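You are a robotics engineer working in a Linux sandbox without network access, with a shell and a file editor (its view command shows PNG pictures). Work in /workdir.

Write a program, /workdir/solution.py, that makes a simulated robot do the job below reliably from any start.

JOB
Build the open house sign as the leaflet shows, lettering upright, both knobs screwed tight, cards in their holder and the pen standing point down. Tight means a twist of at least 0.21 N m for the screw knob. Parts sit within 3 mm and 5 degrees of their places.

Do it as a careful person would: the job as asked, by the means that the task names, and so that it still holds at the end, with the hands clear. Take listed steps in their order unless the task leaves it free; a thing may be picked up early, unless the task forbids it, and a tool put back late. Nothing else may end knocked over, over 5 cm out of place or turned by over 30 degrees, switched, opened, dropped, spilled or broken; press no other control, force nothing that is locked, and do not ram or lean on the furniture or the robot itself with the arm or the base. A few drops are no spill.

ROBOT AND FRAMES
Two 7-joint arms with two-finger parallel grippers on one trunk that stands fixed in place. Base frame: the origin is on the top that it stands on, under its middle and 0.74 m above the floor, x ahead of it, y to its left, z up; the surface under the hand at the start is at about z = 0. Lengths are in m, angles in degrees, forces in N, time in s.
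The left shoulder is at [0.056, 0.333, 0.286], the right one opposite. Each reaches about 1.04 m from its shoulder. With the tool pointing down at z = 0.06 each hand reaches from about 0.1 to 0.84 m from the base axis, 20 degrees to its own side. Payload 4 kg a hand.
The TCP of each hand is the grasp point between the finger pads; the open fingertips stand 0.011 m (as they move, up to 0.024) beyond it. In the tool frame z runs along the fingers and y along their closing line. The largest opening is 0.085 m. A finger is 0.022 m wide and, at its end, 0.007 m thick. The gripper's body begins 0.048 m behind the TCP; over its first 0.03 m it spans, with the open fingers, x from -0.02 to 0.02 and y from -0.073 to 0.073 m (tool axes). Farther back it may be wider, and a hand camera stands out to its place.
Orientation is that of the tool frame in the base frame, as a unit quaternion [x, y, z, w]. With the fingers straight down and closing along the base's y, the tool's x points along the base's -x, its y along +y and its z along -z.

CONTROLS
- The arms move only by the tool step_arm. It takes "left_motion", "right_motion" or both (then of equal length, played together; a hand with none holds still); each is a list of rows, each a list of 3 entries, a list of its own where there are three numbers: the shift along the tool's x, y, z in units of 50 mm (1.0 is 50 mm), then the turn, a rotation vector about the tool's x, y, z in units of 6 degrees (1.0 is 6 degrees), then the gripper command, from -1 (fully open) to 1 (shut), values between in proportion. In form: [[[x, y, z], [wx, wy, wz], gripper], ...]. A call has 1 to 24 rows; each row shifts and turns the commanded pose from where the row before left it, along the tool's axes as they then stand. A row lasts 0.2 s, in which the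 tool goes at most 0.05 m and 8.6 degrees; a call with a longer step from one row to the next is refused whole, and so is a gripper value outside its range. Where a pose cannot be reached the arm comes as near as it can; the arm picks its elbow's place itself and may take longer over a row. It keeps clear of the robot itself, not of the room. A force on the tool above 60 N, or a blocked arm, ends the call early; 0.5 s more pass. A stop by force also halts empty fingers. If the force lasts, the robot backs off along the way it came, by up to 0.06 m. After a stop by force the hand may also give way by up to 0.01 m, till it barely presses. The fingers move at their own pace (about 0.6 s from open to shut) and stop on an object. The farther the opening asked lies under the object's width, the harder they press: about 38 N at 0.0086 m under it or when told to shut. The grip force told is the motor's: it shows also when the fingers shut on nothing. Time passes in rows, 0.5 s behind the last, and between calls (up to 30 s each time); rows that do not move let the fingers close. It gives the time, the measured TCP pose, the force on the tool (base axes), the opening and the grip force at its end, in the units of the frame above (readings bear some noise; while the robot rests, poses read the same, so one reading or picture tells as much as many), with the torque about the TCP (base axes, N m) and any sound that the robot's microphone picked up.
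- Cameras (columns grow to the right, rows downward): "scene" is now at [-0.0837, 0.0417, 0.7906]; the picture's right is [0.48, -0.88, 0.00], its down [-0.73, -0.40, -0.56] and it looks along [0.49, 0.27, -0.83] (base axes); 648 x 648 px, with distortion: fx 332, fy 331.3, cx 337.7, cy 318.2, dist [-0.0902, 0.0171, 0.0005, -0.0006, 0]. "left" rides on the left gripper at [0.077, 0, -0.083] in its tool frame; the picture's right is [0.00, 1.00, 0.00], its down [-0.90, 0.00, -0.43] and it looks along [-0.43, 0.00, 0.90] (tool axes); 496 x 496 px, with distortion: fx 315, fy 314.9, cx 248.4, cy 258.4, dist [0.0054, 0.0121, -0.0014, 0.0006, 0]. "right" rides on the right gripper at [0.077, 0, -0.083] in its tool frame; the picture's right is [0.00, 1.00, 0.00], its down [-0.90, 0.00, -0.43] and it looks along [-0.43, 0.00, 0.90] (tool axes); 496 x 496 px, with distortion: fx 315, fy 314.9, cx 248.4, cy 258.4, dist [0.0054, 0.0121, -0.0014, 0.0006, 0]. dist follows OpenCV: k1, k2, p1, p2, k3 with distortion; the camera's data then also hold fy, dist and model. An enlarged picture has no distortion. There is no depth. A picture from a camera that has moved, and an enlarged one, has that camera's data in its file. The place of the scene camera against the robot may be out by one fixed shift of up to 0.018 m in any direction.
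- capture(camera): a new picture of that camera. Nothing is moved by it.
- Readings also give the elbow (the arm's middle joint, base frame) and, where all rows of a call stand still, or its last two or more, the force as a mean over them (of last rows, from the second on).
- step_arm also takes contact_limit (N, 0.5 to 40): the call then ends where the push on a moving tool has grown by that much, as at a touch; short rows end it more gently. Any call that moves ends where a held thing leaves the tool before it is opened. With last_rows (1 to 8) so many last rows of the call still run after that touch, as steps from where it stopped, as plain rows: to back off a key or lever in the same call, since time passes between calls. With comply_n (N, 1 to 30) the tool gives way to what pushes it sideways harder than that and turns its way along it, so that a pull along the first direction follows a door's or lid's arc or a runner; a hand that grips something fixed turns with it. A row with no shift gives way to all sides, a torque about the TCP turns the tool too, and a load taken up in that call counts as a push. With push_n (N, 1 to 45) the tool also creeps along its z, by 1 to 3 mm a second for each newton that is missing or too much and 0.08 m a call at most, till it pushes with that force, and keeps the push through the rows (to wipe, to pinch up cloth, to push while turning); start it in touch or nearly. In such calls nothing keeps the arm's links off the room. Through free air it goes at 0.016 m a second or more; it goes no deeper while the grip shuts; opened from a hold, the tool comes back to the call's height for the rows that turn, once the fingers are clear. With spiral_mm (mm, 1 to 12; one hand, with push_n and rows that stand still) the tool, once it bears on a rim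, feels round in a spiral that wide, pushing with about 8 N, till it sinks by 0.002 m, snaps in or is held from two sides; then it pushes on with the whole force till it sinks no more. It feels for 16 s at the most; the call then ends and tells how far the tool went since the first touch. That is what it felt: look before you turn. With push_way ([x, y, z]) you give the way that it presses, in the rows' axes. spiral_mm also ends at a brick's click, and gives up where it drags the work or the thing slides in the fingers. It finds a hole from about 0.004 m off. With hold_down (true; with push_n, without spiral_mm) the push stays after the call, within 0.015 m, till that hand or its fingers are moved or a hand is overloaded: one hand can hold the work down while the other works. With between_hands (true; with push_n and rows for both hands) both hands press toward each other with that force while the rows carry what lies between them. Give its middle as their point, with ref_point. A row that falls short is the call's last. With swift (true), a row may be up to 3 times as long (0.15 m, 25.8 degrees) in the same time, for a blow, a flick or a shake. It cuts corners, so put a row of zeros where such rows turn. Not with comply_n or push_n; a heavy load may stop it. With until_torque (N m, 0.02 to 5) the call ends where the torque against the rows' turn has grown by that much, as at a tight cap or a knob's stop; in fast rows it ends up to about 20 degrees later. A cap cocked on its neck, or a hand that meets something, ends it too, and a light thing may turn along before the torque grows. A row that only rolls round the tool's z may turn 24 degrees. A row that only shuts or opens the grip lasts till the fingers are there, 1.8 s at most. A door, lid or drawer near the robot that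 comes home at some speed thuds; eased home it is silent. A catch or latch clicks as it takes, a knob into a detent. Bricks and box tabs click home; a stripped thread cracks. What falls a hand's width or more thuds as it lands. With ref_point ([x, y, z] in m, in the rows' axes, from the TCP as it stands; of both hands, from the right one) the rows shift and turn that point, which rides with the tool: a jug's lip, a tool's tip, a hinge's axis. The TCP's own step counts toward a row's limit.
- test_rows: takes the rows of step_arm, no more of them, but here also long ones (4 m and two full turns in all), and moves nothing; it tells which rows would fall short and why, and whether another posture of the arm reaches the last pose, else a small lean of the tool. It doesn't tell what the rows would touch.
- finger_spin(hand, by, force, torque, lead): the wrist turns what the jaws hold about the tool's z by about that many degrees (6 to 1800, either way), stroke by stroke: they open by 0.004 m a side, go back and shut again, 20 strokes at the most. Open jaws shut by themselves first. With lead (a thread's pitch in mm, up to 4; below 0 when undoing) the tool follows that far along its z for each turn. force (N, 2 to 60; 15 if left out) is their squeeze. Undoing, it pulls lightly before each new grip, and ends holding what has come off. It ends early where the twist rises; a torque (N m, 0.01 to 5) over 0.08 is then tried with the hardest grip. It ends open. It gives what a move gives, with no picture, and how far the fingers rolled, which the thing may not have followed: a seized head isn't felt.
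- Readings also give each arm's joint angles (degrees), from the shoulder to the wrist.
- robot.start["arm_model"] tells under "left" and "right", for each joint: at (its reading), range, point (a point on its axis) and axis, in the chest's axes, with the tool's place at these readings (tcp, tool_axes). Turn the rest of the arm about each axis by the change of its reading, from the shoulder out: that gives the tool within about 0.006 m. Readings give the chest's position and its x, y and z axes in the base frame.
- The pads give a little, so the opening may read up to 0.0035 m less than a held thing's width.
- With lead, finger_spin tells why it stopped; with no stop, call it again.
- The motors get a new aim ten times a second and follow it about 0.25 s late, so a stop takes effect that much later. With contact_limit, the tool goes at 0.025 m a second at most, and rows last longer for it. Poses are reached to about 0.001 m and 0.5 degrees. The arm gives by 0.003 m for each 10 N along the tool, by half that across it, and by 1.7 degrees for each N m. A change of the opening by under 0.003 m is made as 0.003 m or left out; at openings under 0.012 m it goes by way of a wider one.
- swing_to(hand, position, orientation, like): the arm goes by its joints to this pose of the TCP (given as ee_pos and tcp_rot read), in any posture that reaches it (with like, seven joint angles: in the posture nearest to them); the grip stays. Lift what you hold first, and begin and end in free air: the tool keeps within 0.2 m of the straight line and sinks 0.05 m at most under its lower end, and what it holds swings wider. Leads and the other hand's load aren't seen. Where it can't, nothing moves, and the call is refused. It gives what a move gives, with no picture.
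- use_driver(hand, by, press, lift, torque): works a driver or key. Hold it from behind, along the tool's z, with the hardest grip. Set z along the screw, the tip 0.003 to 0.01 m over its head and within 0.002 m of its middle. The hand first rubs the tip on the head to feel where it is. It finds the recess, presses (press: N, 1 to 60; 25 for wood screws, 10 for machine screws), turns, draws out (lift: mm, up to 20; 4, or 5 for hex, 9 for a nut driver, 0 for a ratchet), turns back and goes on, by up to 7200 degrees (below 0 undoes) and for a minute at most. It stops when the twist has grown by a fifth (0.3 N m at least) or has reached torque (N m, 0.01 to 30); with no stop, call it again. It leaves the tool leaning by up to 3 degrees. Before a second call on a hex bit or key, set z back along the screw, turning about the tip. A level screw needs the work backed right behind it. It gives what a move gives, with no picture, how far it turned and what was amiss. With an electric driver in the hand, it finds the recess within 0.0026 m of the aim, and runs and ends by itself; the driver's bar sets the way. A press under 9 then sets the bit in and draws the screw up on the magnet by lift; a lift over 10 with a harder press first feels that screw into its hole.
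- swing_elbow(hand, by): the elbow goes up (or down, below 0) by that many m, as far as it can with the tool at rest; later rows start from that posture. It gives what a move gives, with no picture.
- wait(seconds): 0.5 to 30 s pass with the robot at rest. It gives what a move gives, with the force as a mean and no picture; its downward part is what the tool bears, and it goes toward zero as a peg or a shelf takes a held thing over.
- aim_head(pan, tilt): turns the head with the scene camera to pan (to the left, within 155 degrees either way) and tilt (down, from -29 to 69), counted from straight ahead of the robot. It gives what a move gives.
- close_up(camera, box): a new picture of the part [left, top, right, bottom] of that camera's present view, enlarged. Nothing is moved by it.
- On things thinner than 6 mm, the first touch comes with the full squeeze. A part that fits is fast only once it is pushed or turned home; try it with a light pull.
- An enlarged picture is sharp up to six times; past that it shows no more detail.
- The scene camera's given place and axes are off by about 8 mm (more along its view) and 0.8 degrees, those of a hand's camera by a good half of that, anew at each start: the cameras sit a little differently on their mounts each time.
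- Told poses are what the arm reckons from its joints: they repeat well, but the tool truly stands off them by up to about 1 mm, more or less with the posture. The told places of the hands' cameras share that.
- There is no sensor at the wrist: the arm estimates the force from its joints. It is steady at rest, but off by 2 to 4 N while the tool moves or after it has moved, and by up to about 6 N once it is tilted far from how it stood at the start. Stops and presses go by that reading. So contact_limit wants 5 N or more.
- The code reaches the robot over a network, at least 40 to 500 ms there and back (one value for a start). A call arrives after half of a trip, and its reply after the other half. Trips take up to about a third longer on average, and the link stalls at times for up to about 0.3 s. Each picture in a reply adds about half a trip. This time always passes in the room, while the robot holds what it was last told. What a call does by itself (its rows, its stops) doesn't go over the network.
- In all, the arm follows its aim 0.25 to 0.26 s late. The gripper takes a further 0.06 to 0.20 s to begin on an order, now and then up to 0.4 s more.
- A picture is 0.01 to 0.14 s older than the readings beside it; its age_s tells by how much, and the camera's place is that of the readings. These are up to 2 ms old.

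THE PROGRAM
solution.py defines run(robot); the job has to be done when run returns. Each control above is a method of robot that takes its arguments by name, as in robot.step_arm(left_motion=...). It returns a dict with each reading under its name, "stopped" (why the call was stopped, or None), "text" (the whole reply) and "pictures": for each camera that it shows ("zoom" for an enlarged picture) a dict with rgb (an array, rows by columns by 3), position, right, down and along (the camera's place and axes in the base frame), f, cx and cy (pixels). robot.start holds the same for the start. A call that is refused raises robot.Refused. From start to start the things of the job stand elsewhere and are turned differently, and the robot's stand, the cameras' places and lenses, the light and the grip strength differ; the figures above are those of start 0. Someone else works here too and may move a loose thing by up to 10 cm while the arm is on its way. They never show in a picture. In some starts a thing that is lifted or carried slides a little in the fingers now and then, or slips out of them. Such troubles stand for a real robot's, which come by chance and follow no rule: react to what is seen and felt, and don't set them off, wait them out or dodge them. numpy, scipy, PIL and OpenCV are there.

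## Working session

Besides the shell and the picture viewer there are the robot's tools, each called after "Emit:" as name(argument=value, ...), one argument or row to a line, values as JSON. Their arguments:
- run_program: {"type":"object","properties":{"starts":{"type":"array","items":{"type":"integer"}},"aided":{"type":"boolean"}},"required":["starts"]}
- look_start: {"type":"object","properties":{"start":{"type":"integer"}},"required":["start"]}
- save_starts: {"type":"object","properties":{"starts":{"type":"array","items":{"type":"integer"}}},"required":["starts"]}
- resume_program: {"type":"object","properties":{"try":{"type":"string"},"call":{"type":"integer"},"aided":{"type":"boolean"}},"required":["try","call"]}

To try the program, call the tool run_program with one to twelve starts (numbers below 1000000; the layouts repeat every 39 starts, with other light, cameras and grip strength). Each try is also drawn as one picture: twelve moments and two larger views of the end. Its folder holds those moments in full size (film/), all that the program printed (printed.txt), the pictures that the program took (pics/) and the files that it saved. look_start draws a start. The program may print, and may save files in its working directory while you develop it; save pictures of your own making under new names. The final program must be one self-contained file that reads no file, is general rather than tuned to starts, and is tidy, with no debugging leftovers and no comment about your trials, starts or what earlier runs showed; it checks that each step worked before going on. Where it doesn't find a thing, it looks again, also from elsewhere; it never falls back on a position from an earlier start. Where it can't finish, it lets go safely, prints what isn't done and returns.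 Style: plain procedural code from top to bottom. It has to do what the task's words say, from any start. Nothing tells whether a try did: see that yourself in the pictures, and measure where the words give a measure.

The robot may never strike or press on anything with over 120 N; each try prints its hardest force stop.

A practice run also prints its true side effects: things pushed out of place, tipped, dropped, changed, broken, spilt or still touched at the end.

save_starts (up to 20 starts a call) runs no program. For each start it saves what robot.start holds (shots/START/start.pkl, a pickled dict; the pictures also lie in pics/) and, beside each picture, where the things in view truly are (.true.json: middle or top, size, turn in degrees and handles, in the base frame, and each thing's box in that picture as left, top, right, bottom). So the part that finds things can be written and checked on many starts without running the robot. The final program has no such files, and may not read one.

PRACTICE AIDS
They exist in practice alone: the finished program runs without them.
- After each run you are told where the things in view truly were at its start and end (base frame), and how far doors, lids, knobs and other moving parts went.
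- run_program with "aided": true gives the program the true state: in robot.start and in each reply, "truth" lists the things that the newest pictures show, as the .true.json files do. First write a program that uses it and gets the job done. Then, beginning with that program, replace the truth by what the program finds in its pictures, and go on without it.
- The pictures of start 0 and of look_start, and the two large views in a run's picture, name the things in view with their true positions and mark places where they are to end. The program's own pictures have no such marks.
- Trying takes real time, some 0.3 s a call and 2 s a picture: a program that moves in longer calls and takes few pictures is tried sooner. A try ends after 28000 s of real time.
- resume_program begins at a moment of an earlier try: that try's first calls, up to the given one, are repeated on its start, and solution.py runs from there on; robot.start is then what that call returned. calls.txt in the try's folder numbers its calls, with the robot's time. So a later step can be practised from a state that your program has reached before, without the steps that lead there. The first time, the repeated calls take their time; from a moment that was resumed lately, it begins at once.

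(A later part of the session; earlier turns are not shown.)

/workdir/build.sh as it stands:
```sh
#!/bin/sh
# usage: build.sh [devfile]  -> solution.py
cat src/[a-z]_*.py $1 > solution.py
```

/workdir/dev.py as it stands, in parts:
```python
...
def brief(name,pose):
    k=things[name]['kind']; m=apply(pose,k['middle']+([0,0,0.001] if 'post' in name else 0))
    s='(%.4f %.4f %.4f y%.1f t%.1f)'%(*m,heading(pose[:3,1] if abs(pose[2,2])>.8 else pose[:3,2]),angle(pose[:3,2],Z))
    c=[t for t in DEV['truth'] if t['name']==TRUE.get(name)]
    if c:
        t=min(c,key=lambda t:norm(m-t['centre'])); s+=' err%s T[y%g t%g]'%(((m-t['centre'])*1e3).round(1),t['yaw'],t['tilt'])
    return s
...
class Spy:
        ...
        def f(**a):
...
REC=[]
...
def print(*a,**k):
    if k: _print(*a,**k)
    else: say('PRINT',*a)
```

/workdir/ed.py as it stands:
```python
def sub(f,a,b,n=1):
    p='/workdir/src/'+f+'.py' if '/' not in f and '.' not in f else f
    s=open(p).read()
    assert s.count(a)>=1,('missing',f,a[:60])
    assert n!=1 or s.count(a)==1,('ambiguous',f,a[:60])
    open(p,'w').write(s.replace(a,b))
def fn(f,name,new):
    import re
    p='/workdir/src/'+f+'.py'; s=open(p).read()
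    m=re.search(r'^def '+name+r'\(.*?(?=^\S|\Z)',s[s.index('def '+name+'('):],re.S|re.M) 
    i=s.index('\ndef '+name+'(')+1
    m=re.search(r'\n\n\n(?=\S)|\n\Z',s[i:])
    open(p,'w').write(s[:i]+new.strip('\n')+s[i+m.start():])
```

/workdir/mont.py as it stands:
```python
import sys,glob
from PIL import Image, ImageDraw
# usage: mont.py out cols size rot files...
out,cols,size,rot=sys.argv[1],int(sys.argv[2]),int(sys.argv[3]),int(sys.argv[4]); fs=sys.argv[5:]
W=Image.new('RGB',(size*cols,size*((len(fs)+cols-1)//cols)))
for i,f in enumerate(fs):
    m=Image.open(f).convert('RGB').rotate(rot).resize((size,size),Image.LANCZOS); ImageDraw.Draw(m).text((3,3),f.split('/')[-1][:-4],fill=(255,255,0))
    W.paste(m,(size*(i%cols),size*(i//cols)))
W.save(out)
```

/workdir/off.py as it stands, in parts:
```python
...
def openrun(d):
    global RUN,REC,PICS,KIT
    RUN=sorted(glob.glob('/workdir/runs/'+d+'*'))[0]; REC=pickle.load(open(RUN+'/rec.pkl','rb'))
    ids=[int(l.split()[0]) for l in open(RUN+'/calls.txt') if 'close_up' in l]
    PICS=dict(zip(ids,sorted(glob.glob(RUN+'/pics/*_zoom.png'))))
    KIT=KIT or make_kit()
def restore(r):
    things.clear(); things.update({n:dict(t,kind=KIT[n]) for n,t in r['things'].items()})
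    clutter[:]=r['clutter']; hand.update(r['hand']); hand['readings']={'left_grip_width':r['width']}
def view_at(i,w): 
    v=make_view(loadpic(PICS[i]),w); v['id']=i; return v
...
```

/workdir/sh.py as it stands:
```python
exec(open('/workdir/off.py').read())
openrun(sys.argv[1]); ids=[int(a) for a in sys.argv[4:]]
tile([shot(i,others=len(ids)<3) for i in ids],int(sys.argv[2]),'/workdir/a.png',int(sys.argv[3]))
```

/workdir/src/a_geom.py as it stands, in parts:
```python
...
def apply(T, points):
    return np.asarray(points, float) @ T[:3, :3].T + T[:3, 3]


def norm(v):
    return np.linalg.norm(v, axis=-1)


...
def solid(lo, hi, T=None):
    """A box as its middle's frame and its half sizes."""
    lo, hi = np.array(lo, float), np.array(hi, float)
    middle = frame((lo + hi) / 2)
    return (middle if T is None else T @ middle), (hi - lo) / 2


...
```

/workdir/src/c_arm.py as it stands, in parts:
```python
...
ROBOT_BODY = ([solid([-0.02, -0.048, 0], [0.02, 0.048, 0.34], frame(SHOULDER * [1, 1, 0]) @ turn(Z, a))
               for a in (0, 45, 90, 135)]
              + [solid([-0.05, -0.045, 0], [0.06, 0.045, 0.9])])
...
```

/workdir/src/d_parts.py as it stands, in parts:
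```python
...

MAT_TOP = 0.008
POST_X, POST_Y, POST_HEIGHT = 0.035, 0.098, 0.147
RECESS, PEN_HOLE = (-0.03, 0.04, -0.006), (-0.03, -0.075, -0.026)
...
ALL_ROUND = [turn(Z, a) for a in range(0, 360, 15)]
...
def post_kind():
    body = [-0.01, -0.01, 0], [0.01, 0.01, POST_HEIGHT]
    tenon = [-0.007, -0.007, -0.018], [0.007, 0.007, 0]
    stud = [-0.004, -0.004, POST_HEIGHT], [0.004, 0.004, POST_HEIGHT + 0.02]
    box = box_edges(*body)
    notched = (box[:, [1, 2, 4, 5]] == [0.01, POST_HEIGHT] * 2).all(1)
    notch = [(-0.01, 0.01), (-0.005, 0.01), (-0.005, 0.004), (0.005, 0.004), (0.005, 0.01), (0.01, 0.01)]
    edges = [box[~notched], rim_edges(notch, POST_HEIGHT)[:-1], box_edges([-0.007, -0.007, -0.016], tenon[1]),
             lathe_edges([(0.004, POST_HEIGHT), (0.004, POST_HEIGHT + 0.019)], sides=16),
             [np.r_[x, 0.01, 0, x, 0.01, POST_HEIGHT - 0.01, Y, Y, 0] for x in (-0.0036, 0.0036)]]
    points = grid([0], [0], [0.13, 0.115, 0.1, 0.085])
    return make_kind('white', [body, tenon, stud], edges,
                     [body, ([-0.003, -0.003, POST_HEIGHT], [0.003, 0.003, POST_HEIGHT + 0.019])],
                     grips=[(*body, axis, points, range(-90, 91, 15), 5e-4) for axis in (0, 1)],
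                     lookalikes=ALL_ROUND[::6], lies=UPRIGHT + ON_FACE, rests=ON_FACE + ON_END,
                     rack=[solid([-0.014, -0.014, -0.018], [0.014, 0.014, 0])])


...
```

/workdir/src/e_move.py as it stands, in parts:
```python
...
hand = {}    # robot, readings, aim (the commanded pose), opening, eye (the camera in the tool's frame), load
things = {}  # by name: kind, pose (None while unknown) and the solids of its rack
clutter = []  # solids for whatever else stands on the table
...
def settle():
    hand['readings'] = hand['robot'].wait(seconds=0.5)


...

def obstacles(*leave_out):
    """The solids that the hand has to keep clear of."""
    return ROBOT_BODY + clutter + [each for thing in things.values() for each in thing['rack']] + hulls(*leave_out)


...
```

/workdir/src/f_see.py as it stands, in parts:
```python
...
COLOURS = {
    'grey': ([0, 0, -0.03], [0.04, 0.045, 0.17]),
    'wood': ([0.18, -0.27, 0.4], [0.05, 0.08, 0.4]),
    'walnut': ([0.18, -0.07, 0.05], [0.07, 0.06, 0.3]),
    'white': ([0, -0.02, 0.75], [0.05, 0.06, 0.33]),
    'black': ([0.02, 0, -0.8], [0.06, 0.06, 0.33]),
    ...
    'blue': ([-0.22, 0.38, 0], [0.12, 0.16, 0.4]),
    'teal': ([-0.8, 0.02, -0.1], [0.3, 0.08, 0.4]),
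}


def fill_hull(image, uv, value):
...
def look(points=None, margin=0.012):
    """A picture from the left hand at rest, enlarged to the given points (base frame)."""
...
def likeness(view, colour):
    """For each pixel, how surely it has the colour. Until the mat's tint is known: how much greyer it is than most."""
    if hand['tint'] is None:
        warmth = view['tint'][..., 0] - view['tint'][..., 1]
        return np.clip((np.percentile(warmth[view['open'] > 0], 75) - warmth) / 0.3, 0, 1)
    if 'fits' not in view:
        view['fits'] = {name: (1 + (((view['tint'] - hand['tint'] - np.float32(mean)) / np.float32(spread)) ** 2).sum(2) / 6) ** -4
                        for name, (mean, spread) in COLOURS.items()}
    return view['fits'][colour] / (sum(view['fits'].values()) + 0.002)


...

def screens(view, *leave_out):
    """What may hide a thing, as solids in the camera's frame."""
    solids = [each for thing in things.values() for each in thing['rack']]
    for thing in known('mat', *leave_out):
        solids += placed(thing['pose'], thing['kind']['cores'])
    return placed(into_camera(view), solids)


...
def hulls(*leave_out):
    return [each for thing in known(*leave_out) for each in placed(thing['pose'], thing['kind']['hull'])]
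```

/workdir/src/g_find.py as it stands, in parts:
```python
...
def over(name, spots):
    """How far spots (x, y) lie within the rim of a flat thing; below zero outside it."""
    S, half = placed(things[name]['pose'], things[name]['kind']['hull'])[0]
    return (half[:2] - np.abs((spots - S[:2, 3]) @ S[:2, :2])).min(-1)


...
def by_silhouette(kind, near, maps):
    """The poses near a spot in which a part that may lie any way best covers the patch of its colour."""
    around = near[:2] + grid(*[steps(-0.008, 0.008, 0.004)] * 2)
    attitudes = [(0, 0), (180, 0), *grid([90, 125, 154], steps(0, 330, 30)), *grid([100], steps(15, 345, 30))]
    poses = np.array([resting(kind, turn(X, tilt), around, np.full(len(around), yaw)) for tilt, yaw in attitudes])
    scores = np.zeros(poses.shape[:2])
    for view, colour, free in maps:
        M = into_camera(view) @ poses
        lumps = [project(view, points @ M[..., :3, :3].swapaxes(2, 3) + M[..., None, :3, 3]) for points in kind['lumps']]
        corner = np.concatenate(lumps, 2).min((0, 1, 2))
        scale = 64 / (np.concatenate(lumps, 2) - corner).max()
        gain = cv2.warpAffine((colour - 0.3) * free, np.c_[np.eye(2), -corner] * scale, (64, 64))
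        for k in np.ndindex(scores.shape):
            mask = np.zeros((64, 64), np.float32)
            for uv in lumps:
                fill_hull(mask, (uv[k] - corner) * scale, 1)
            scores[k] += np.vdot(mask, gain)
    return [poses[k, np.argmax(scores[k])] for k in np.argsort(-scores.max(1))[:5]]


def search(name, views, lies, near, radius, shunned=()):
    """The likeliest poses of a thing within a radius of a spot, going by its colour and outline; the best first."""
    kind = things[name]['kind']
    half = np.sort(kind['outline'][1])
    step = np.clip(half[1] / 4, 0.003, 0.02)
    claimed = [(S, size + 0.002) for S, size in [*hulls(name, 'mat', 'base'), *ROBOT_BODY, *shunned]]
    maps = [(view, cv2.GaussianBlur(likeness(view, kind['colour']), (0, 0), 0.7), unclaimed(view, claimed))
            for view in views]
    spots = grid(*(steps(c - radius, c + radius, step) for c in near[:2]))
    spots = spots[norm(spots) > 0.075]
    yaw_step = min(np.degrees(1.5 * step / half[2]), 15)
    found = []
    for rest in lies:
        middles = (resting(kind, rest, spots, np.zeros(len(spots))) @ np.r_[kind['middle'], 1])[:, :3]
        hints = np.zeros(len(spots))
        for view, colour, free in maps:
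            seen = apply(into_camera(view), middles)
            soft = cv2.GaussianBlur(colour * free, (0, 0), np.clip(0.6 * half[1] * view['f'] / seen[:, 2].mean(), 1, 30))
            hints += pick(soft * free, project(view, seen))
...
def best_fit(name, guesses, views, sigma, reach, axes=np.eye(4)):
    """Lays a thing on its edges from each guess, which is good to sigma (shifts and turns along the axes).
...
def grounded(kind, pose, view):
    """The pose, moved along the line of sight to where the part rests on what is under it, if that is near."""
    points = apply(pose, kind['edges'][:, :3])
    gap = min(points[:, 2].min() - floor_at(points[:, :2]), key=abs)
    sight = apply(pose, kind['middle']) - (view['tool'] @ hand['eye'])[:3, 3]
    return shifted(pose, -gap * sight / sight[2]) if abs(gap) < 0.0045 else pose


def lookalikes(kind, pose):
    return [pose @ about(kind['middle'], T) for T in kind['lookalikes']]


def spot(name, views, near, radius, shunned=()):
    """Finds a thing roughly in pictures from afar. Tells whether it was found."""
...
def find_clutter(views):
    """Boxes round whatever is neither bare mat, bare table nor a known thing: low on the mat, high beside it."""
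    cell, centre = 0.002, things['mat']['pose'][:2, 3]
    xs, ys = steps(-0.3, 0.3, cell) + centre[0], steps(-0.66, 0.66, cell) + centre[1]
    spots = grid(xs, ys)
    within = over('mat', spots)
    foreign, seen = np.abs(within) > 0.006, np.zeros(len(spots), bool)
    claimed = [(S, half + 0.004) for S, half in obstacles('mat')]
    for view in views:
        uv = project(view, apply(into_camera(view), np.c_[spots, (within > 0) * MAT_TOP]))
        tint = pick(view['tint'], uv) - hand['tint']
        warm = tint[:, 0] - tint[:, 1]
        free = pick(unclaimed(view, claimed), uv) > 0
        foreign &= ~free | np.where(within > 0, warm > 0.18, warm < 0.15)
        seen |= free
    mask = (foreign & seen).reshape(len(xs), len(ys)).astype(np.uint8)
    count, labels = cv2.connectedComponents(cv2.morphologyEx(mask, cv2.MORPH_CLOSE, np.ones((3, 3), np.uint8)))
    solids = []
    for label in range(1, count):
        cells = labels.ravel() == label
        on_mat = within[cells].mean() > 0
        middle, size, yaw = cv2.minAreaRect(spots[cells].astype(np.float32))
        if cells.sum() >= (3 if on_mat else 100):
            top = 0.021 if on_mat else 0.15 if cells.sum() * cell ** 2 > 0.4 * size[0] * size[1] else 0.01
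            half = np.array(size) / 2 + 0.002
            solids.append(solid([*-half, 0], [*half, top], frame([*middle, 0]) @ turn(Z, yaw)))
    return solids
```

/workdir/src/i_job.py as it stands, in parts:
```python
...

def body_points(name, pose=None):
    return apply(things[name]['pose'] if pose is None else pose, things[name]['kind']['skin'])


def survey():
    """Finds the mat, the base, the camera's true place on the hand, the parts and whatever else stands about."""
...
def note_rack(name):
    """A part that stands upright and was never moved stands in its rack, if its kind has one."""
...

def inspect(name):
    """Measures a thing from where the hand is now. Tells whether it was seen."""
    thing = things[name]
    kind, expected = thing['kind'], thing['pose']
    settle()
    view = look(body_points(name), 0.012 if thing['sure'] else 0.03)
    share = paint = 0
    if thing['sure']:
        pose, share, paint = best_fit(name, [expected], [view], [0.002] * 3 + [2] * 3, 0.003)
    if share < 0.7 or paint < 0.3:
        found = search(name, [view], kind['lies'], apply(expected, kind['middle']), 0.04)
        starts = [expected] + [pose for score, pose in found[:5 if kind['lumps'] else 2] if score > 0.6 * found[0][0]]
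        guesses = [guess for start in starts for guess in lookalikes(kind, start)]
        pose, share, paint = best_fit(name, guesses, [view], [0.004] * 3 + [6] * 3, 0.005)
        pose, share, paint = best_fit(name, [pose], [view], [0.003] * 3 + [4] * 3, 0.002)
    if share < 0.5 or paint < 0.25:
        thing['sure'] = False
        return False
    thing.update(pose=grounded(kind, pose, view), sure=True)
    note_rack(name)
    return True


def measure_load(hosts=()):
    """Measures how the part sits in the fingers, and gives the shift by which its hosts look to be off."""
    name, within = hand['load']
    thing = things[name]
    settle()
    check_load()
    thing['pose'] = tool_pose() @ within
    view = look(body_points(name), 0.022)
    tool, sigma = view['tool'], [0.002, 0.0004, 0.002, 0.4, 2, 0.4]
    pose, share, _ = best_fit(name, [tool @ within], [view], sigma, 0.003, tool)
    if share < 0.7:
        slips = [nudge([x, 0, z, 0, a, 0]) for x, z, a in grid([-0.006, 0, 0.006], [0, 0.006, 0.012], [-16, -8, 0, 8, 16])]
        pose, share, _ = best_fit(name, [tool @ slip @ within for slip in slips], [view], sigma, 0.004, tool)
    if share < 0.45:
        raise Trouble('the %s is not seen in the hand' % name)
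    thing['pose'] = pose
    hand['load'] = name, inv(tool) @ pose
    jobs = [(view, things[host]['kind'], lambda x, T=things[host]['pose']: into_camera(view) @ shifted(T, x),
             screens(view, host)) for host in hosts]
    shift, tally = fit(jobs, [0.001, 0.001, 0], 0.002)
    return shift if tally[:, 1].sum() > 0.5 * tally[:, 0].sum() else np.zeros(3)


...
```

```bash
cd /workdir && python - <<'E'
exec(open('/workdir/ed.py').read())
sub('f_see',"'white': ([0, -0.02, 0.75], [0.05, 0.06, 0.33]),","'white': ([0.03, -0.05, 0.6], [0.04, 0.05, 0.38]),")
sub('f_see',"""        view['fits'] = {name: (1 + (((view['tint'] - hand['tint'] - np.float32(mean)) / np.float32(spread)) ** 2).sum(2) / 6) ** -4
                        for name, (mean, spread) in COLOURS.items()}
""","""        view['fits'] = {}
        for name, (mean, spread) in COLOURS.items():
            off = view['tint'] - hand['tint'] - np.float32(mean)
            off += off[..., 2:] * WARMTH_OF_SHADE
            view['fits'][name] = (1 + off ** 2 @ np.float32(spread) ** -2 / 6) ** -4
""")
sub('f_see',"""[0.3, 0.08, 0.4]),
}
""","""[0.3, 0.08, 0.4]),
}
WARMTH_OF_SHADE = np.float32([0.12, -0.11, 0])
""")
sub('g_find',"    spots = spots[norm(spots) > 0.075]\n","""    if name != 'mat':
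        spots = spots[(norm(spots) > 0.075) & (over('mat', spots) > -ROOM_ROUND_MAT)]
""")
sub('d_parts',"MAT_TOP = 0.008\n","MAT_TOP, ROOM_ROUND_MAT = 0.008, 0.225\n")
fn('e_move','obstacles','''
def walls():
    """The table stands in a corner: solids beyond the mat's far side and beyond its left end."""
    if things['mat']['pose'] is None:
        return []
    x, y = body_points('mat')[:, :2].max(0) + ROOM_ROUND_MAT
    return [solid([x + 0.025, -2, 0], [2, 2, 2]), solid([-2, y, 0], [2, 2, 2])]


def obstacles(*leave_out):
    """The solids that the hand has to keep clear of."""
    return ROBOT_BODY + walls() + clutter + racks() + hulls(*leave_out)
''')
sub('f_see',"""    solids = [each for thing in things.values() for each in thing['rack']]
""","""    solids = racks()
""")
sub('f_see','''def screens(view''','''def body_points(name):
    return apply(things[name]['pose'], things[name]['kind']['skin'])


def racks():
    return [each for thing in things.values() for each in thing['rack']]


def screens(view''')
sub('i_job','''def body_points(name, pose=None):
    return apply(things[name]['pose'] if pose is None else pose, things[name]['kind']['skin'])


''','')
sub('g_find',"for S, half in obstacles('mat')]","for S, half in ROBOT_BODY + racks() + hulls('mat')]")
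sub('g_find',"for k in np.argsort(-scores.max(1))[:5]]","for k in {0, *np.argsort(-scores.max(1))[:4]}]" ) if 0 else None
sub('g_find',"for k in np.argsort(-scores.max(1))[:5]]","for k in [*np.argsort(-scores.max(1))[:4], 0]]")
sub('d_parts',"lookalikes=ALL_ROUND[::6]","lookalikes=ALL_ROUND[::2]")
fn('i_job','inspect','''
def inspect(name):
    """Measures a thing from where the hand is now. Tells whether it was seen."""
    thing = things[name]
    kind, expected = thing['kind'], thing['pose']
    settle()
    view = look(body_points(name), 0.012 if thing['sure'] else 0.03)
    pose, share, paint = best_fit(name, [expected], [view], [0.002] * 3 + [2] * 3, 0.003)
    if not thing['sure'] or share < 0.7 or paint < 0.15:
        found = search(name, [view], kind['lies'], apply(expected, kind['middle']), 0.04)
        starts = [expected] + [T for score, T in found[:5 if kind['lumps'] else 2] if score > 0.6 * found[0][0]]
        guesses = [guess for start in starts for guess in lookalikes(kind, start)]
        rough = best_fit(name, guesses, [view], [0.004, 0.004, 0.0015, 3, 3, 6], 0.005)[0]
        other = best_fit(name, [rough], [view], [0.003] * 3 + [4] * 3, 0.002)
        if not thing['sure'] or other[1] + 0.3 * other[2] > share + 0.3 * paint + 0.06:
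            pose, share, paint = other
    thing['sure'] = share > 0.5 and share + paint > 0.85
    if thing['sure']:
        thing['pose'] = grounded(kind, pose, view)
        note_rack(name)
    return thing['sure']
''')
sub('i_job',"""        pose, share, _ = best_fit(name, [tool @ slip @ within for slip in slips], [view], sigma, 0.004, tool)
""","""        slipped = best_fit(name, [tool @ slip @ within for slip in slips], [view], sigma, 0.004, tool)
        if slipped[1] > share + 0.12:
            pose, share, _ = slipped
""")
sub('off.py',"def restore(r):","def restore(r):\n    hand['aim']=np.eye(4)")
E
cat > t7.py <<'E'
# offline survey test on recorded runs
exec(open('off.py').read())
for run in sys.argv[1:]:
    openrun(run); r=[r for r in REC if r['what']=='plan'][0]; restore(r); clutter[:]=[]
    views=[view_at(i,.085) for i in sorted(PICS)[:3]]
    for n in list(things)[2:]: things[n].update(pose=None,rack=[])
    for n in list(things)[2:]:
        k=things[n]['kind']; f=search(n,views,k['lies'][:1],things['mat']['pose'][:3,3],.5)
        ok=spot(n,views,things['mat']['pose'][:3,3],.5); note_rack(n)
        print(n,[round(float(s),2) for s,_ in f[:3]],ok and brief(n,things[n]['pose']))
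E
python t7.py 013; ./build.sh dev.py
```

```text
leaflet [0.63, 0.3, 0.3] (0.5971 0.3962 0.1267 yaw 90.9 tilt 30.6)
rail [0.61, 0.61, 0.44] (0.4304 0.3900 0.0275 yaw -90.0 tilt 0.2)
first post [0.37, 0.37, 0.37] (0.4554 0.6000 0.0998 yaw 178.7 tilt 0.2)
second post [0.37, 0.37, 0.37] (0.4553 0.6905 0.0983 yaw 88.3 tilt 0.2)
red panel [0.62, 0.59, 0.45] (0.3910 0.6451 0.0489 yaw 90.1 tilt 0.4)
green strip [0.68, 0.61, 0.55] (0.3241 0.6420 0.0247 yaw 90.1 tilt 0.3)
blue strip [0.53, 0.43, 0.4] (0.2604 0.6435 0.0231 yaw 90.4 tilt 0.7)
pen [0.34, 0.09, 0.08] (0.4257 0.1553 0.0717 yaw 86.7 tilt 0.0)
first knob [0.49, 0.49, 0.49] (0.2280 0.1680 0.0233 yaw -45.0 tilt 100.0)
second knob [0.36, 0.36, 0.36] (0.4414 0.2365 0.0227 yaw -0.3 tilt 90.0)
holder [0.24, 0.16, 0.15] (0.2047 0.0097 0.0141 yaw 146.5 tilt 0.0)
cards [0.57, 0.56, 0.32] (0.3406 0.1054 0.0328 yaw -90.0 tilt 0.1)
```

Emit:
run_program(
  starts=[7],
  aided=true,
)

```text
start 7: the program ran to its end; ended at 776 s after 553 calls; force stops 0; side effects: sign main is still touched; picture: runs/014_start7/film.png
truly, at the start (base frame, m): grooved post middle [0.455, 0.69, 0.101], turned -90.0 degrees; grooved post middle [0.455, 0.6, 0.101], turned 90.0 degrees; green sign strip middle [0.325, 0.645, 0.023], turned -90.0 degrees; red sign panel middle [0.39, 0.645, 0.051], turned -90.0 degrees; blue sign strip middle [0.26, 0.645, 0.023], turned -90.0 degrees; cap rail middle [0.43, 0.39, 0.025], turned -90.0 degrees; card holder middle [0.207, 0.004, 0.014], turned 148.0 degrees; business card pack middle [0.34, 0.105, 0.034], turned -90.0 degrees; guest pen middle [0.425, 0.155, 0.072], turned -90.0 degrees; screw knob middle [0.229, 0.169, 0.023], turned -148.0 degrees; screw knob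 middle [0.44, 0.237, 0.023], turned 60.0 degrees; studio microphone middle [0.45, -0.188, 0.069], turned -90.0 degrees; sign parts board middle [0.355, 0.39, 0.017], turned -90.0 degrees; white lead middle [0.362, -0.203, 0.003]; sign leaflet middle [0.614, 0.402, 0.133], turned -91.0 degrees; sign base middle [0.295, 0.39, 0.021], turned -90.0 degrees
truly, at the end (base frame, m): grooved post middle [0.33, 0.488, 0.109], turned -90.0 degrees; grooved post middle [0.33, 0.292, 0.109], turned 90.0 degrees; green sign strip middle [0.331, 0.391, 0.049], turned -90.0 degrees; red sign panel middle [0.39, 0.665, 0.328], turned 90.0 degrees; blue sign strip middle [0.26, 0.645, 0.023], turned -90.0 degrees; cap rail middle [0.43, 0.39, 0.025], turned -90.0 degrees; card holder middle [0.207, 0.004, 0.014], turned 148.0 degrees; business card pack middle [0.34, 0.105, 0.034], turned -90.0 degrees; guest pen middle [0.425, 0.155, 0.072], turned -90.0 degrees; screw knob middle [0.425, 0.07, 0.027], turned 106.0 degrees; screw knob middle [0.456, 0.231, 0.027], turned -37.0 degrees; desk camera middle [0.45, -0.313, 0.051], turned -90.0 degrees; white plug middle [0.345, -0.322, 0.006], turned 180.0 degrees; white plug middle [0.379, -0.322, 0.006], turned -180.0 degrees; blue plug middle [0.313, -0.322, 0.006], turned 180.0 degrees; studio microphone middle [0.45, -0.188, 0.069], turned -90.0 degrees
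```

```bash
cd /workdir && ./lg 014 24 | awk '/bring first post/{p=1} p' | sed 's/step_arm stopped in//; s/(left hand): the force on the tool changed by as much as was asked; the commanded pose now li/contact/' | cut -c1-170 | head -120
```

```text
143 234.7 === bring first post
148 241.3    fit first post pic 148 n 1 share 0.82 paint 0.33 (0.4554 0.5998 0.1012 y180.0 t0.2) err[ 0.4 -0.2  0.2] T[y90 t0] 0.1s
148 241.3    fit first post pic 148 n 36 share 0.85 paint 0.33 (0.4553 0.5998 0.1010 y90.0 t0.2) err[ 0.3 -0.2  0. ] T[y90 t0] 0.6s
148 241.3    fit first post pic 148 n 1 share 0.85 paint 0.33 (0.4553 0.5998 0.1011 y90.0 t0.2) err[ 0.3 -0.2  0.1] T[y90 t0] 0.0s
148 241.3 plan first post cost 0.4 tool (0.455 0.599 0.154 lean 0 cam 0) grasp [  0.   0. 130.] to [0.331, 0.292, 0.034] t0 0.0s
151 244.9    fit first post pic 151 n 1 share 0.86 paint 0.38 (0.4560 0.5997 0.1025 y89.8 t0.2) err[ 1.  -0.3  1.5] T[y90 t0] 0.1s
151 244.9 plan first post cost -3.8 tool (0.455 0.600 0.154 lean 0 cam -0) grasp [  0.   0. 130.] to [0.331, 0.292, 0.034] t0 0.0s
154 251.0 grip 0.000 -> 0.0200 24.5
157 253.4    fit first post pic 157 n 1 share 0.68 paint 0.25 (0.4538 0.5997 0.1422 y89.9 t1.0) err[-1.2 -0.3 -1.8] T[y90 t0] 0.1s
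157 253.4    fit first post pic 157 n 45 share 0.68 paint 0.25 (0.4539 0.5997 0.1423 y89.9 t1.0) err[-1.1 -0.3 -1.7] T[y90 t0] 0.7s
157 253.4 load moved [-0.6  0.7 -0.6  0.4  0.9 -0. ] host shift [0. 0. 0.] w 0.02
162 259.6    fit first post pic 162 n 1 share 0.82 paint 0.36 (0.3325 0.2917 0.1424 y90.0 t0.6) err[ 0.5 -0.3  0.4] T[y90 t1] 0.1s
162 259.6 load moved [ 2.4  0.  -2.5 -0.2 -0.6  0.1] host shift [-0.3 -0.2  0. ] w 0.02
165 262.1    stop:  row 1 contact F [-1.3, -1.2, 0.8] w 0.02
166 264.9 lowered short 1.2 (0.329 0.292 0.162 lean 0 cam 0) F [-1.1, -1.1, 0.7]
167 265.8 grip 0.029 -> 0.0293 0.2
170 268.7    fit first post pic 170 n 1 share 0.89 paint 0.55 (0.3309 0.2924 0.1107 y90.4 t0.3) err[0.9 0.4 1.7] T[y90 t0] 0.1s
170 268.7 in place first post [-0.3  0.5  2.2  0.2  0.3  0.3]
170 268.7 === bring second post
174 274.3    fit second post pic 174 n 1 share 0.44 paint 0.20 (0.4558 0.6898 0.1009 y90.8 t0.2) err[ 0.8 -0.2 -0.1] T[y-90 t0] 0.1s
174 274.3    fit second post pic 174 n 36 share 0.79 paint 0.20 (0.4556 0.6894 0.1009 y-90.4 t0.2) err[ 0.6 -0.6 -0.1] T[y-90 t0] 0.7s
174 274.3    fit second post pic 174 n 1 share 0.79 paint 0.20 (0.4557 0.6894 0.1012 y-90.4 t0.2) err[ 0.7 -0.6  0.2] T[y-90 t0] 0.0s
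174 274.3 plan second post cost 0.6 tool (0.455 0.689 0.154 lean 0 cam 90) grasp [  0.   0. 130.] to [0.33, 0.488, 0.034] t0 0.0s
178 280.4    fit second post pic 178 n 1 share 0.83 paint 0.23 (0.4558 0.6898 0.1015 y-90.2 t0.2) err[ 0.8 -0.2  0.5] T[y-90 t0] 0.1s
178 280.4 plan second post cost -3.7 tool (0.456 0.689 0.154 lean 0 cam 90) grasp [  0.   0. 130.] to [0.33, 0.488, 0.034] t0 0.0s
181 286.6 grip 0.000 -> 0.0200 24.7
184 288.8    fit second post pic 184 n 1 share 0.64 paint 0.04 (0.4569 0.6903 0.1410 y-90.2 t1.1) err[ 0.9  0.3 -3. ] T[y-90 t0] 0.1s
184 288.8    fit second post pic 184 n 45 share 0.71 paint 0.04 (0.4570 0.6898 0.1416 y-90.2 t1.6) err[ 1.  -0.2 -2.4] T[y-90 t0] 0.7s
184 288.8 load moved [ 0.4  0.8 -0.2  0.4  0.9 -0. ] host shift [0. 0. 0.] w 0.02
189 295.1    fit second post pic 189 n 1 share 0.63 paint 0.04 (0.3306 0.4872 0.1395 y-90.0 t0.6) err[ 0.6 -0.8 -3.5] T[y-90 t1] 0.1s
189 295.1    fit second post pic 189 n 45 share 0.70 paint 0.04 (0.3309 0.4842 0.1361 y-90.1 t0.3) err[ 0.9 -3.8 -6.9] T[y-90 t1] 0.7s
189 295.1 load moved [-1.3 -0.   0.9  0.2  0.4 -0.1] host shift [ 0.2 -0.1  0. ] w 0.02
192 299.6 lowered short -2.5 (0.330 0.489 0.162 lean 1 cam 90) F [-0.4, 0.6, 1.9]
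193 300.6 grip 0.029 -> 0.0293 0.1
196 303.4    fit second post pic 196 n 1 share 0.89 paint 0.26 (0.3309 0.4876 0.1086 y-89.6 t0.3) err[ 0.9 -0.4 -0.4] T[y-90 t0] 0.1s
196 303.4 in place second post [-0.2  0.4  0.1 -0.1 -0.2  0.2]
196 303.4 === bring green strip
200 308.2    fit green strip pic 200 n 1 share 0.61 paint 0.81 (0.3247 0.6444 0.0236 y90.1 t0.3) err[-0.3 -0.6  0.6] T[y-90 t0] 0.1s
200 308.2    fit green strip pic 200 n 3 share 0.67 paint 0.84 (0.3249 0.6445 0.0233 y90.4 t1.7) err[-0.1 -0.5  0.3] T[y-90 t0] 0.0s
200 308.2    fit green strip pic 200 n 1 share 0.74 paint 0.81 (0.3248 0.6443 0.0253 y89.8 t4.9) err[-0.2 -0.7  2.3] T[y-90 t0] 0.0s
200 308.2 plan green strip cost 6.7 tool (0.327 0.638 0.054 lean 12 cam 89) grasp [ 0. -6. 42.] to [0.331, 0.39, 0.034] t0 0.1s
203 312.8    fit green strip pic 203 n 1 share 0.67 paint 0.89 (0.3253 0.6452 0.0265 y89.8 t5.0) err[0.3 0.2 3.5] T[y-90 t0] 0.1s
203 312.8    fit green strip pic 203 n 3 share 0.69 paint 0.90 (0.3261 0.6465 0.0231 y90.1 t0.8) err[1.1 1.5 0.1] T[y-90 t0] 0.1s
203 312.8    fit green strip pic 203 n 1 share 0.69 paint 0.89 (0.3260 0.6467 0.0229 y90.2 t1.2) err[ 1.   1.7 -0.1] T[y-90 t0] 0.0s
203 312.8 plan green strip cost 2.4 tool (0.327 0.638 0.054 lean 12 cam 89) grasp [ 0. -6. 42.] to [0.331, 0.39, 0.034] t0 0.0s
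206 317.6 grip 0.000 -> 0.0060 24.3
209 319.9    fit green strip pic 209 n 1 share 0.50 paint 0.76 (0.3263 0.6456 0.0700 y90.1 t5.2) err[0.3 0.6 4. ] T[y-90 t3] 0.1s
209 319.9    fit green strip pic 209 n 45 share 0.86 paint 0.86 (0.3265 0.6477 0.0644 y90.5 t6.8) err[ 0.5  2.7 -1.6] T[y-90 t3] 0.6s
209 319.9 load moved [ 4.6  0.8  5.8  0.2 -7.8  0.1] host shift [0. 0. 0.] w 0.006
211 323.8 PRINT the green strip cannot be put down as it is held; trying again
216 328.9    fit green strip pic 216 n 1 share 0.88 paint 0.89 (0.3258 0.6451 0.0589 y90.0 t5.1) err[ 0.8  2.1 -1.1] T[y-91 t8] 0.1s
216 328.9 load moved [-0.3  0.1 -0.2  0.   0.3 -0.1] host shift [0. 0. 0.] w 0.006
219 332.9 lowered short -1.4 (0.327 0.634 0.057 lean 20 cam 89) F [0.0, 3.7, 3.9]
220 334.5 grip 0.015 -> 0.0148 0.0
223 336.9    fit green strip pic 223 n 1 share 0.69 paint 0.92 (0.3251 0.6458 0.0269 y89.9 t4.4) err[0.1 1.8 3.9] T[y-90 t0] 0.1s
223 336.9    fit green strip pic 223 n 3 share 0.71 paint 0.92 (0.3250 0.6440 0.0260 y89.8 t5.0) err[-0.  0.  3.] T[y-90 t0] 0.0s
223 336.9    fit green strip pic 223 n 1 share 0.70 paint 0.91 (0.3250 0.6437 0.0264 y89.7 t5.3) err[ 0.  -0.3  3.4] T[y-90 t0] 0.0s
223 336.9 NOT IN PLACE green strip [ -7.1 256.5 -22.5   2.1   3.9  -0. ]
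223 336.9 plan green strip cost 9.7 tool (0.327 0.651 0.054 lean 8 cam -89) grasp [ 0.  6. 42.] to [0.331, 0.39, 0.034] t0 0.1s
228 350.7    fit green strip pic 228 n 1 share 0.60 paint 0.88 (0.3245 0.6454 0.0275 y90.5 t4.2) err[-0.5  1.4  4.5] T[y-90 t0] 0.1s
228 350.7    fit green strip pic 228 n 3 share 0.79 paint 0.93 (0.3247 0.6447 0.0231 y90.0 t0.9) err[-0.3  0.7  0.1] T[y-90 t0] 0.0s
228 350.7    fit green strip pic 228 n 1 share 0.79 paint 0.92 (0.3248 0.6449 0.0235 y90.0 t1.3) err[-0.2  0.9  0.5] T[y-90 t0] 0.0s
228 350.7 plan green strip cost 13.3 tool (0.325 0.633 0.052 lean 5 cam 90) grasp [  0. -12.  42.] to [0.331, 0.39, 0.034] t0 0.0s
233 362.8    fit green strip pic 233 n 1 share 0.83 paint 0.88 (0.3252 0.6446 0.0239 y89.8 t2.5) err[0.2 0.6 0.9] T[y-90 t0] 0.1s
233 362.8 plan green strip cost 4.9 tool (0.325 0.635 0.054 lean 4 cam 90) grasp [  0. -12.  42.] to [0.331, 0.39, 0.034] t0 0.0s
236 367.4 grip 0.000 -> 0.0060 23.8
239 369.7    fit green strip pic 239 n 1 share 0.84 paint 0.72 (0.3268 0.6460 0.0667 y90.1 t3.3) err[0.8 2.  0.7] T[y-90 t2] 0.1s
239 369.7 load moved [ 0.4  0.8  2.5  0.2 -1.  -0.1] host shift [0. 0. 0.] w 0.006
244 375.8    fit green strip pic 244 n 1 share 0.92 paint 0.76 (0.3319 0.3889 0.2288 y90.1 t0.2) err[ 0.9 -0.1  0.8] T[y-90 t3] 0.1s
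244 375.8 load moved [-1.3  0.1  0.5  0.   0.3 -0. ] host shift [-0.2  0.6  0. ] w 0.006
249 381.3    fit green strip pic 249 n 1 share 0.81 paint 0.77 (0.3320 0.3904 0.1796 y90.1 t0.5) err[1.  0.4 0.6] T[y-90 t3] 0.1s
249 381.3 load moved [-0.3  0.   0.4  0.   0.4 -0. ] host shift [0. 0. 0.] w 0.006
250 381.3    stop:  row 4 contact F [-0.7, 0.7, 0.3] w 0.006
251 388.8 lowered short 0.6 (0.331 0.379 0.080 lean 6 cam 90) F [-1.2, 0.7, -0.1]
252 390.2 grip 0.015 -> 0.0148 0.0
255 393.9    fit green strip pic 255 n 1 share 0.93 paint 0.81 (0.3315 0.3904 0.0492 y90.1 t0.3) err[0.5 1.4 0.2] T[y-90 t0] 0.1s
255 393.9 in place green strip [ 0.2  0.6  0.5 -0.3  0.1  0. ]
255 393.9 === bring red panel
259 399.6    fit red panel pic 259 n 1 share 0.83 paint 0.83 (0.3898 0.6443 0.0482 y90.0 t0.6) err[-0.2 -0.7 -2.8] T[y-90 t0] 0.1s
259 399.6    fit red panel pic 259 n 3 share 0.82 paint 0.83 (0.3900 0.6441 0.0488 y89.9 t0.3) err[-0.  -0.9 -2.2] T[y-90 t0] 0.0s
259 399.6    fit red panel pic 259 n 1 share 0.90 paint 0.90 (0.3896 0.6445 0.0449 y90.3 t1.6) err[-0.4 -0.5 -6.1] T[y-90 t0] 0.0s
259 399.6 plan red panel cost 0.6 tool (0.389 0.645 0.082 lean 3 cam 90) grasp [ 0.  0. 80.] to [0.331, 0.39, 0.064] t0 0.1s
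262 403.3    fit red panel pic 262 n 1 share 0.60 paint 0.86 (0.3905 0.6444 0.0449 y91.5 t2.0) err[ 0.5 -0.6 -6.1] T[y-90 t0] 0.1s
262 403.3    fit red panel pic 262 n 3 share 0.83 paint 0.92 (0.3907 0.6559 0.0499 y90.1 t1.6) err[ 0.7 10.9 -1.1] T[y-90 t0] 0.1s
262 403.3    fit red panel pic 262 n 1 share 0.84 paint 0.94 (0.3909 0.6554 0.0476 y90.0 t3.6) err[ 0.9 10.4 -3.4] T[y-90 t0] 0.0s
262 403.3 plan red panel cost -3.7 tool (0.391 0.658 0.086 lean 1 cam 90) grasp [ 0.  0. 80.] to [0.331, 0.39, 0.064] t0 0.1s
265 408.6 grip 0.000 -> 0.0060 23.9
268 410.8    fit red panel pic 268 n 1 share 0.78 paint 0.82 (0.3920 0.6561 0.0915 y90.2 t2.7) err[ 1.  11.1 -2.5] T[y-90 t0] 0.1s
268 410.8 load moved [ 0.2  0.7 -0.1  0.4  0.8 -0. ] host shift [0. 0. 0.] w 0.006
273 417.0    fit red panel pic 273 n 1 share 0.80 paint 0.81 (0.3316 0.3887 0.2567 y90.4 t0.4) err[ 0.6 10.7  1.7] T[y-90 t5] 0.1s
273 417.0 load moved [-0.4  0.2  0.8  0.1  0.3 -0.2] host shift [-0.1  0.5  0. ] w 0.006
278 422.5    fit red panel pic 278 n 1 share 0.66 paint 0.75 (0.3313 0.3905 0.2095 y89.8 t0.7) err[ 0.3 16.5 -4.5] T[y-91 t19] 0.1s
278 422.5    fit red panel pic 278 n 45 share 0.89 paint 0.85 (0.3315 0.3871 0.1999 y89.4 t16.1) err[  0.5  13.1 -14.1] T[y-91 t19] 0.6s
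278 422.5 load moved [  6.   -0.4  10.7  -0.2 -15.8   0.2] host shift [0. 0. 0.] w 0.006
278 422.5 lowered short 137.0 (0.330 0.391 0.247 lean 2 cam 90) F [0.0, 1.2, 3.9]
281 425.7    fit red panel pic 281 n 1 share 0.82 paint 0.84 (0.3315 0.3876 0.2472 y89.4 t15.4) err[  0.5  13.6 -13.8] T[y-91 t18] 0.1s
281 425.7 load moved [ 0.3 -0.  -0.9 -0.   0.2  0. ] host shift [-0.4  0.8  0. ] w 0.006
284 428.4    stop:  row 2 contact F [-1.8, 0.6, 0.2] w 0.006
285 431.7 lowered short 137.0 (0.331 0.382 0.261 lean 18 cam 90) F [-1.1, 0.5, 0.8]
288 434.0    fit red panel pic 288 n 1 share 0.72 paint 0.77 (0.3318 0.3904 0.2544 y89.4 t0.7) err[  0.8  20.4 -10.6] T[y-90 t15] 0.1s
288 434.0 load moved [ 0.3 -0.   0.9 -0.1 -0.9  0.4] host shift [-0.4 -0.   0. ] w 0.006
293 439.6    fit red panel pic 293 n 1 share 0.69 paint 0.78 (0.3315 0.3898 0.2082 y89.8 t1.4) err[  0.5  21.8 -12.8] T[y-90 t18] 0.1s
293 439.6    fit red panel pic 293 n 45 share 0.89 paint 0.87 (0.3316 0.3810 0.2101 y90.2 t16.8) err[  0.6  13.  -10.9] T[y-90 t18] 0.6s
293 439.6 load moved [  4.8   0.1  -0.4   0.2 -16.1  -0.4] host shift [0. 0. 0.] w 0.006
293 439.6 lowered short 137.0 (0.330 0.381 0.255 lean 18 cam 90) F [0.9, -0.5, 3.2]
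296 442.8    fit red panel pic 296 n 1 share 0.84 paint 0.89 (0.3310 0.3820 0.2567 y90.4 t16.5) err[  1.   13.  -10.3] T[y-90 t18] 0.1s
296 442.8 load moved [ 0.4  0.1 -0.5  0.1 -0.2 -0. ] host shift [-0.4  0.5  0. ] w 0.006
296 442.8 TROUBLE in put : the red panel has slipped too far in the fingers
298 446.3 PRINT the red panel has slipped too far in the fingers; trying again
302 451.2    fit red panel pic 302 n 1 share 0.86 paint 0.81 (0.3912 0.6563 0.0989 y90.3 t3.7) err[ 0.2 14.3 -7.1] T[y-90 t5] 0.1s
302 451.2 load moved [ 0.1 -0.   0.3  0.  -0.3 -0. ] host shift [0. 0. 0.] w 0.006
305 453.5    stop:  row 2 contact F [-0.4, 0.4, -0.3] w 0.006
306 457.0 lowered short 6.7 (0.391 0.645 0.099 lean 31 cam 90) F [-0.2, 0.9, -1.1]
309 459.2    fit red panel pic 309 n 1 share 0.83 paint 0.82 (0.3916 0.6559 0.0951 y90.2 t4.9) err[ 0.6 15.9 -9.9] T[y-90 t9] 0.1s
309 459.2 load moved [ 0.4 -0.   1.2 -0.1 -1.2  0.1] host shift [0. 0. 0.] w 0.006
312 461.4    stop:  row 2 contact F [-0.7, 0.6, 0.7] w 0.006
313 464.9 lowered short 5.5 (0.390 0.644 0.098 lean 33 cam 90) F [0.5, 2.1, -1.0]
314 465.9 grip 0.015 -> 0.0148 0.0
317 468.4    fit red panel pic 317 n 1 share 0.68 paint 0.91 (0.3904 0.6561 0.0538 y89.9 t3.4) err[  0.4  17.1 -10.2] T[y-90 t9] 0.1s
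317 468.4    fit red panel pic 317 n 3 share 0.65 paint 0.84 (0.3908 0.6558 0.0546 y90.3 t2.9) err[ 0.8 16.8 -9.4] T[y-90 t9] 0.1s
```

```bash
cd /workdir && python sh.py 014 4 450 200 203 244 259 262 273 278 162
```

```text
(no output)
```

View /workdir/a.png

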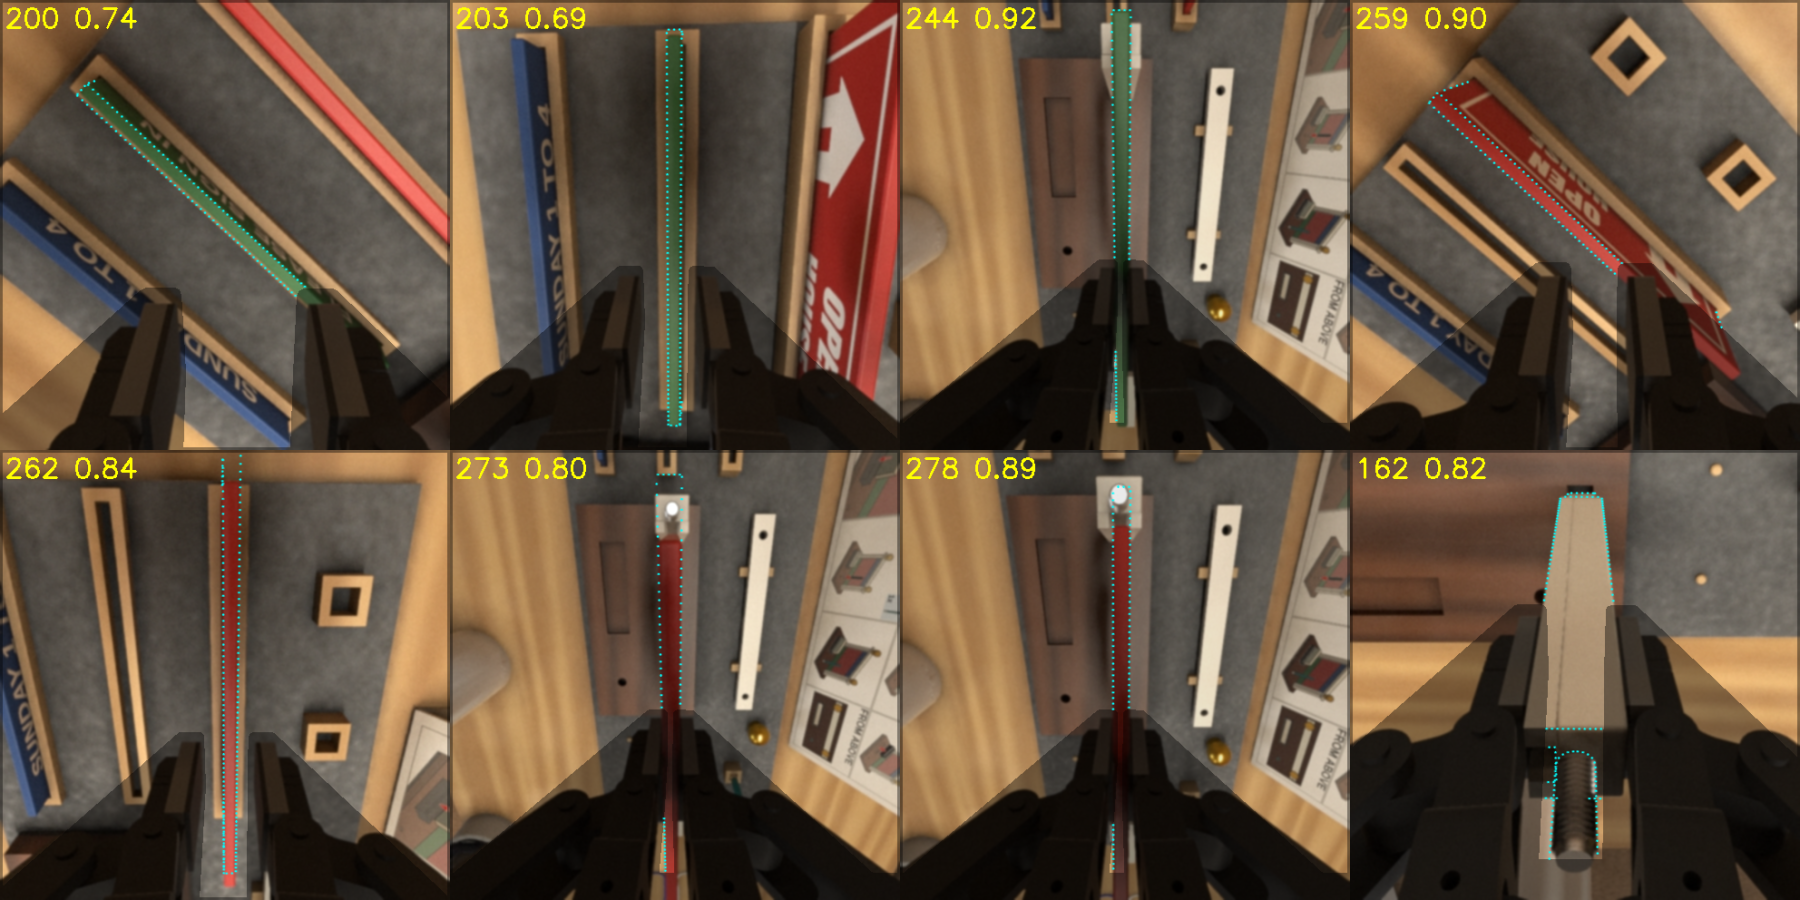

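```bash
cd /workdir
cat > solution.py <<'E'
import numpy as np
def run(robot):
    p=robot.capture(camera='scene')['pictures']['scene']
    R=np.array([p['right'],p['down'],p['along']]); c=R@(np.array([.33,.39,.15])-p['position']); u,v=c[:2]/c[2]*p['f']+[p['cx'],p['cy']]
    z=robot.close_up(camera='scene',box=[int(u-80),int(v-80),int(u+80),int(v+80)])['pictures']['zoom']
    print({k:v for k,v in z.items() if k!='rgb'},z['rgb'].shape,u,v)
E
```

```text
(no output)
```

Emit:
resume_program(
  try="014_start7",
  call=273,
)

```text
start 7: the program ran to its end; ended at 417 s after 2 calls; force stops 0; side effects: sign main is still touched; picture: runs/015_start7/film.png
truly, at the start (base frame, m): grooved post middle [0.455, 0.69, 0.101], turned -90.0 degrees; grooved post middle [0.455, 0.6, 0.101], turned 90.0 degrees; green sign strip middle [0.325, 0.645, 0.023], turned -90.0 degrees; red sign panel middle [0.39, 0.645, 0.051], turned -90.0 degrees; blue sign strip middle [0.26, 0.645, 0.023], turned -90.0 degrees; cap rail middle [0.43, 0.39, 0.025], turned -90.0 degrees; card holder middle [0.207, 0.004, 0.014], turned 148.0 degrees; business card pack middle [0.34, 0.105, 0.034], turned -90.0 degrees; guest pen middle [0.425, 0.155, 0.072], turned -90.0 degrees; screw knob middle [0.229, 0.169, 0.023], turned -148.0 degrees; screw knob middle [0.44, 0.237, 0.023], turned 60.0 degrees; studio microphone middle [0.45, -0.188, 0.069], turned -90.0 degrees; sign parts board middle [0.355, 0.39, 0.017], turned -90.0 degrees; white lead middle [0.362, -0.203, 0.003]; sign leaflet middle [0.614, 0.402, 0.133], turned -91.0 degrees; sign base middle [0.295, 0.39, 0.021], turned -90.0 degrees
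truly, at the end (base frame, m): grooved post middle [0.33, 0.488, 0.109], turned -90.0 degrees; grooved post middle [0.33, 0.292, 0.109], turned 90.0 degrees; green sign strip middle [0.331, 0.389, 0.049], turned -90.0 degrees; red sign panel middle [0.33, 0.378, 0.254], turned -90.0 degrees; blue sign strip middle [0.26, 0.645, 0.023], turned -90.0 degrees; cap rail middle [0.43, 0.39, 0.025], turned -90.0 degrees; card holder middle [0.207, 0.004, 0.014], turned 148.0 degrees; business card pack middle [0.34, 0.105, 0.034], turned -90.0 degrees; guest pen middle [0.425, 0.155, 0.072], turned -90.0 degrees; screw knob middle [0.425, 0.071, 0.027], turned 106.0 degrees; screw knob middle [0.456, 0.231, 0.027], turned -37.0 degrees; sign base middle [0.295, 0.39, 0.021], turned -90.0 degrees; sign parts board middle [0.355, 0.39, 0.017], turned -90.0 degrees; sign leaflet middle [0.614, 0.402, 0.133], turned -91.0 degrees; desk camera middle [0.45, -0.313, 0.051], turned -90.0 degrees; white plug middle [0.345, -0.322, 0.006], turned 180.0 degrees
{'position': array([-0.096 ,  0.0495,  0.7847]), 'right': array([ 0.611 , -0.7916,  0.    ]), 'down': array([-0.6854, -0.529 , -0.5004]), 'along': array([ 0.3961,  0.3057, -0.8658]), 'f': 1133.1, 'cx': 338.7, 'cy': 545.0, 'age_s': 0.039} (648, 648, 3) 334.4636844292761 264.1666237957676
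```

```bash
cd /workdir && ls runs/015_start7/pics | tail -8; python mont.py a.png 2 648 0 $(ls runs/015_start7/pics/*_scene.png | tail -1) $(ls runs/015_start7/pics/*_zoom.png | tail -1)
```

```text
312_zoom.json
312_zoom.png
313_scene.json
313_scene.png
314_zoom.json
314_zoom.png
```

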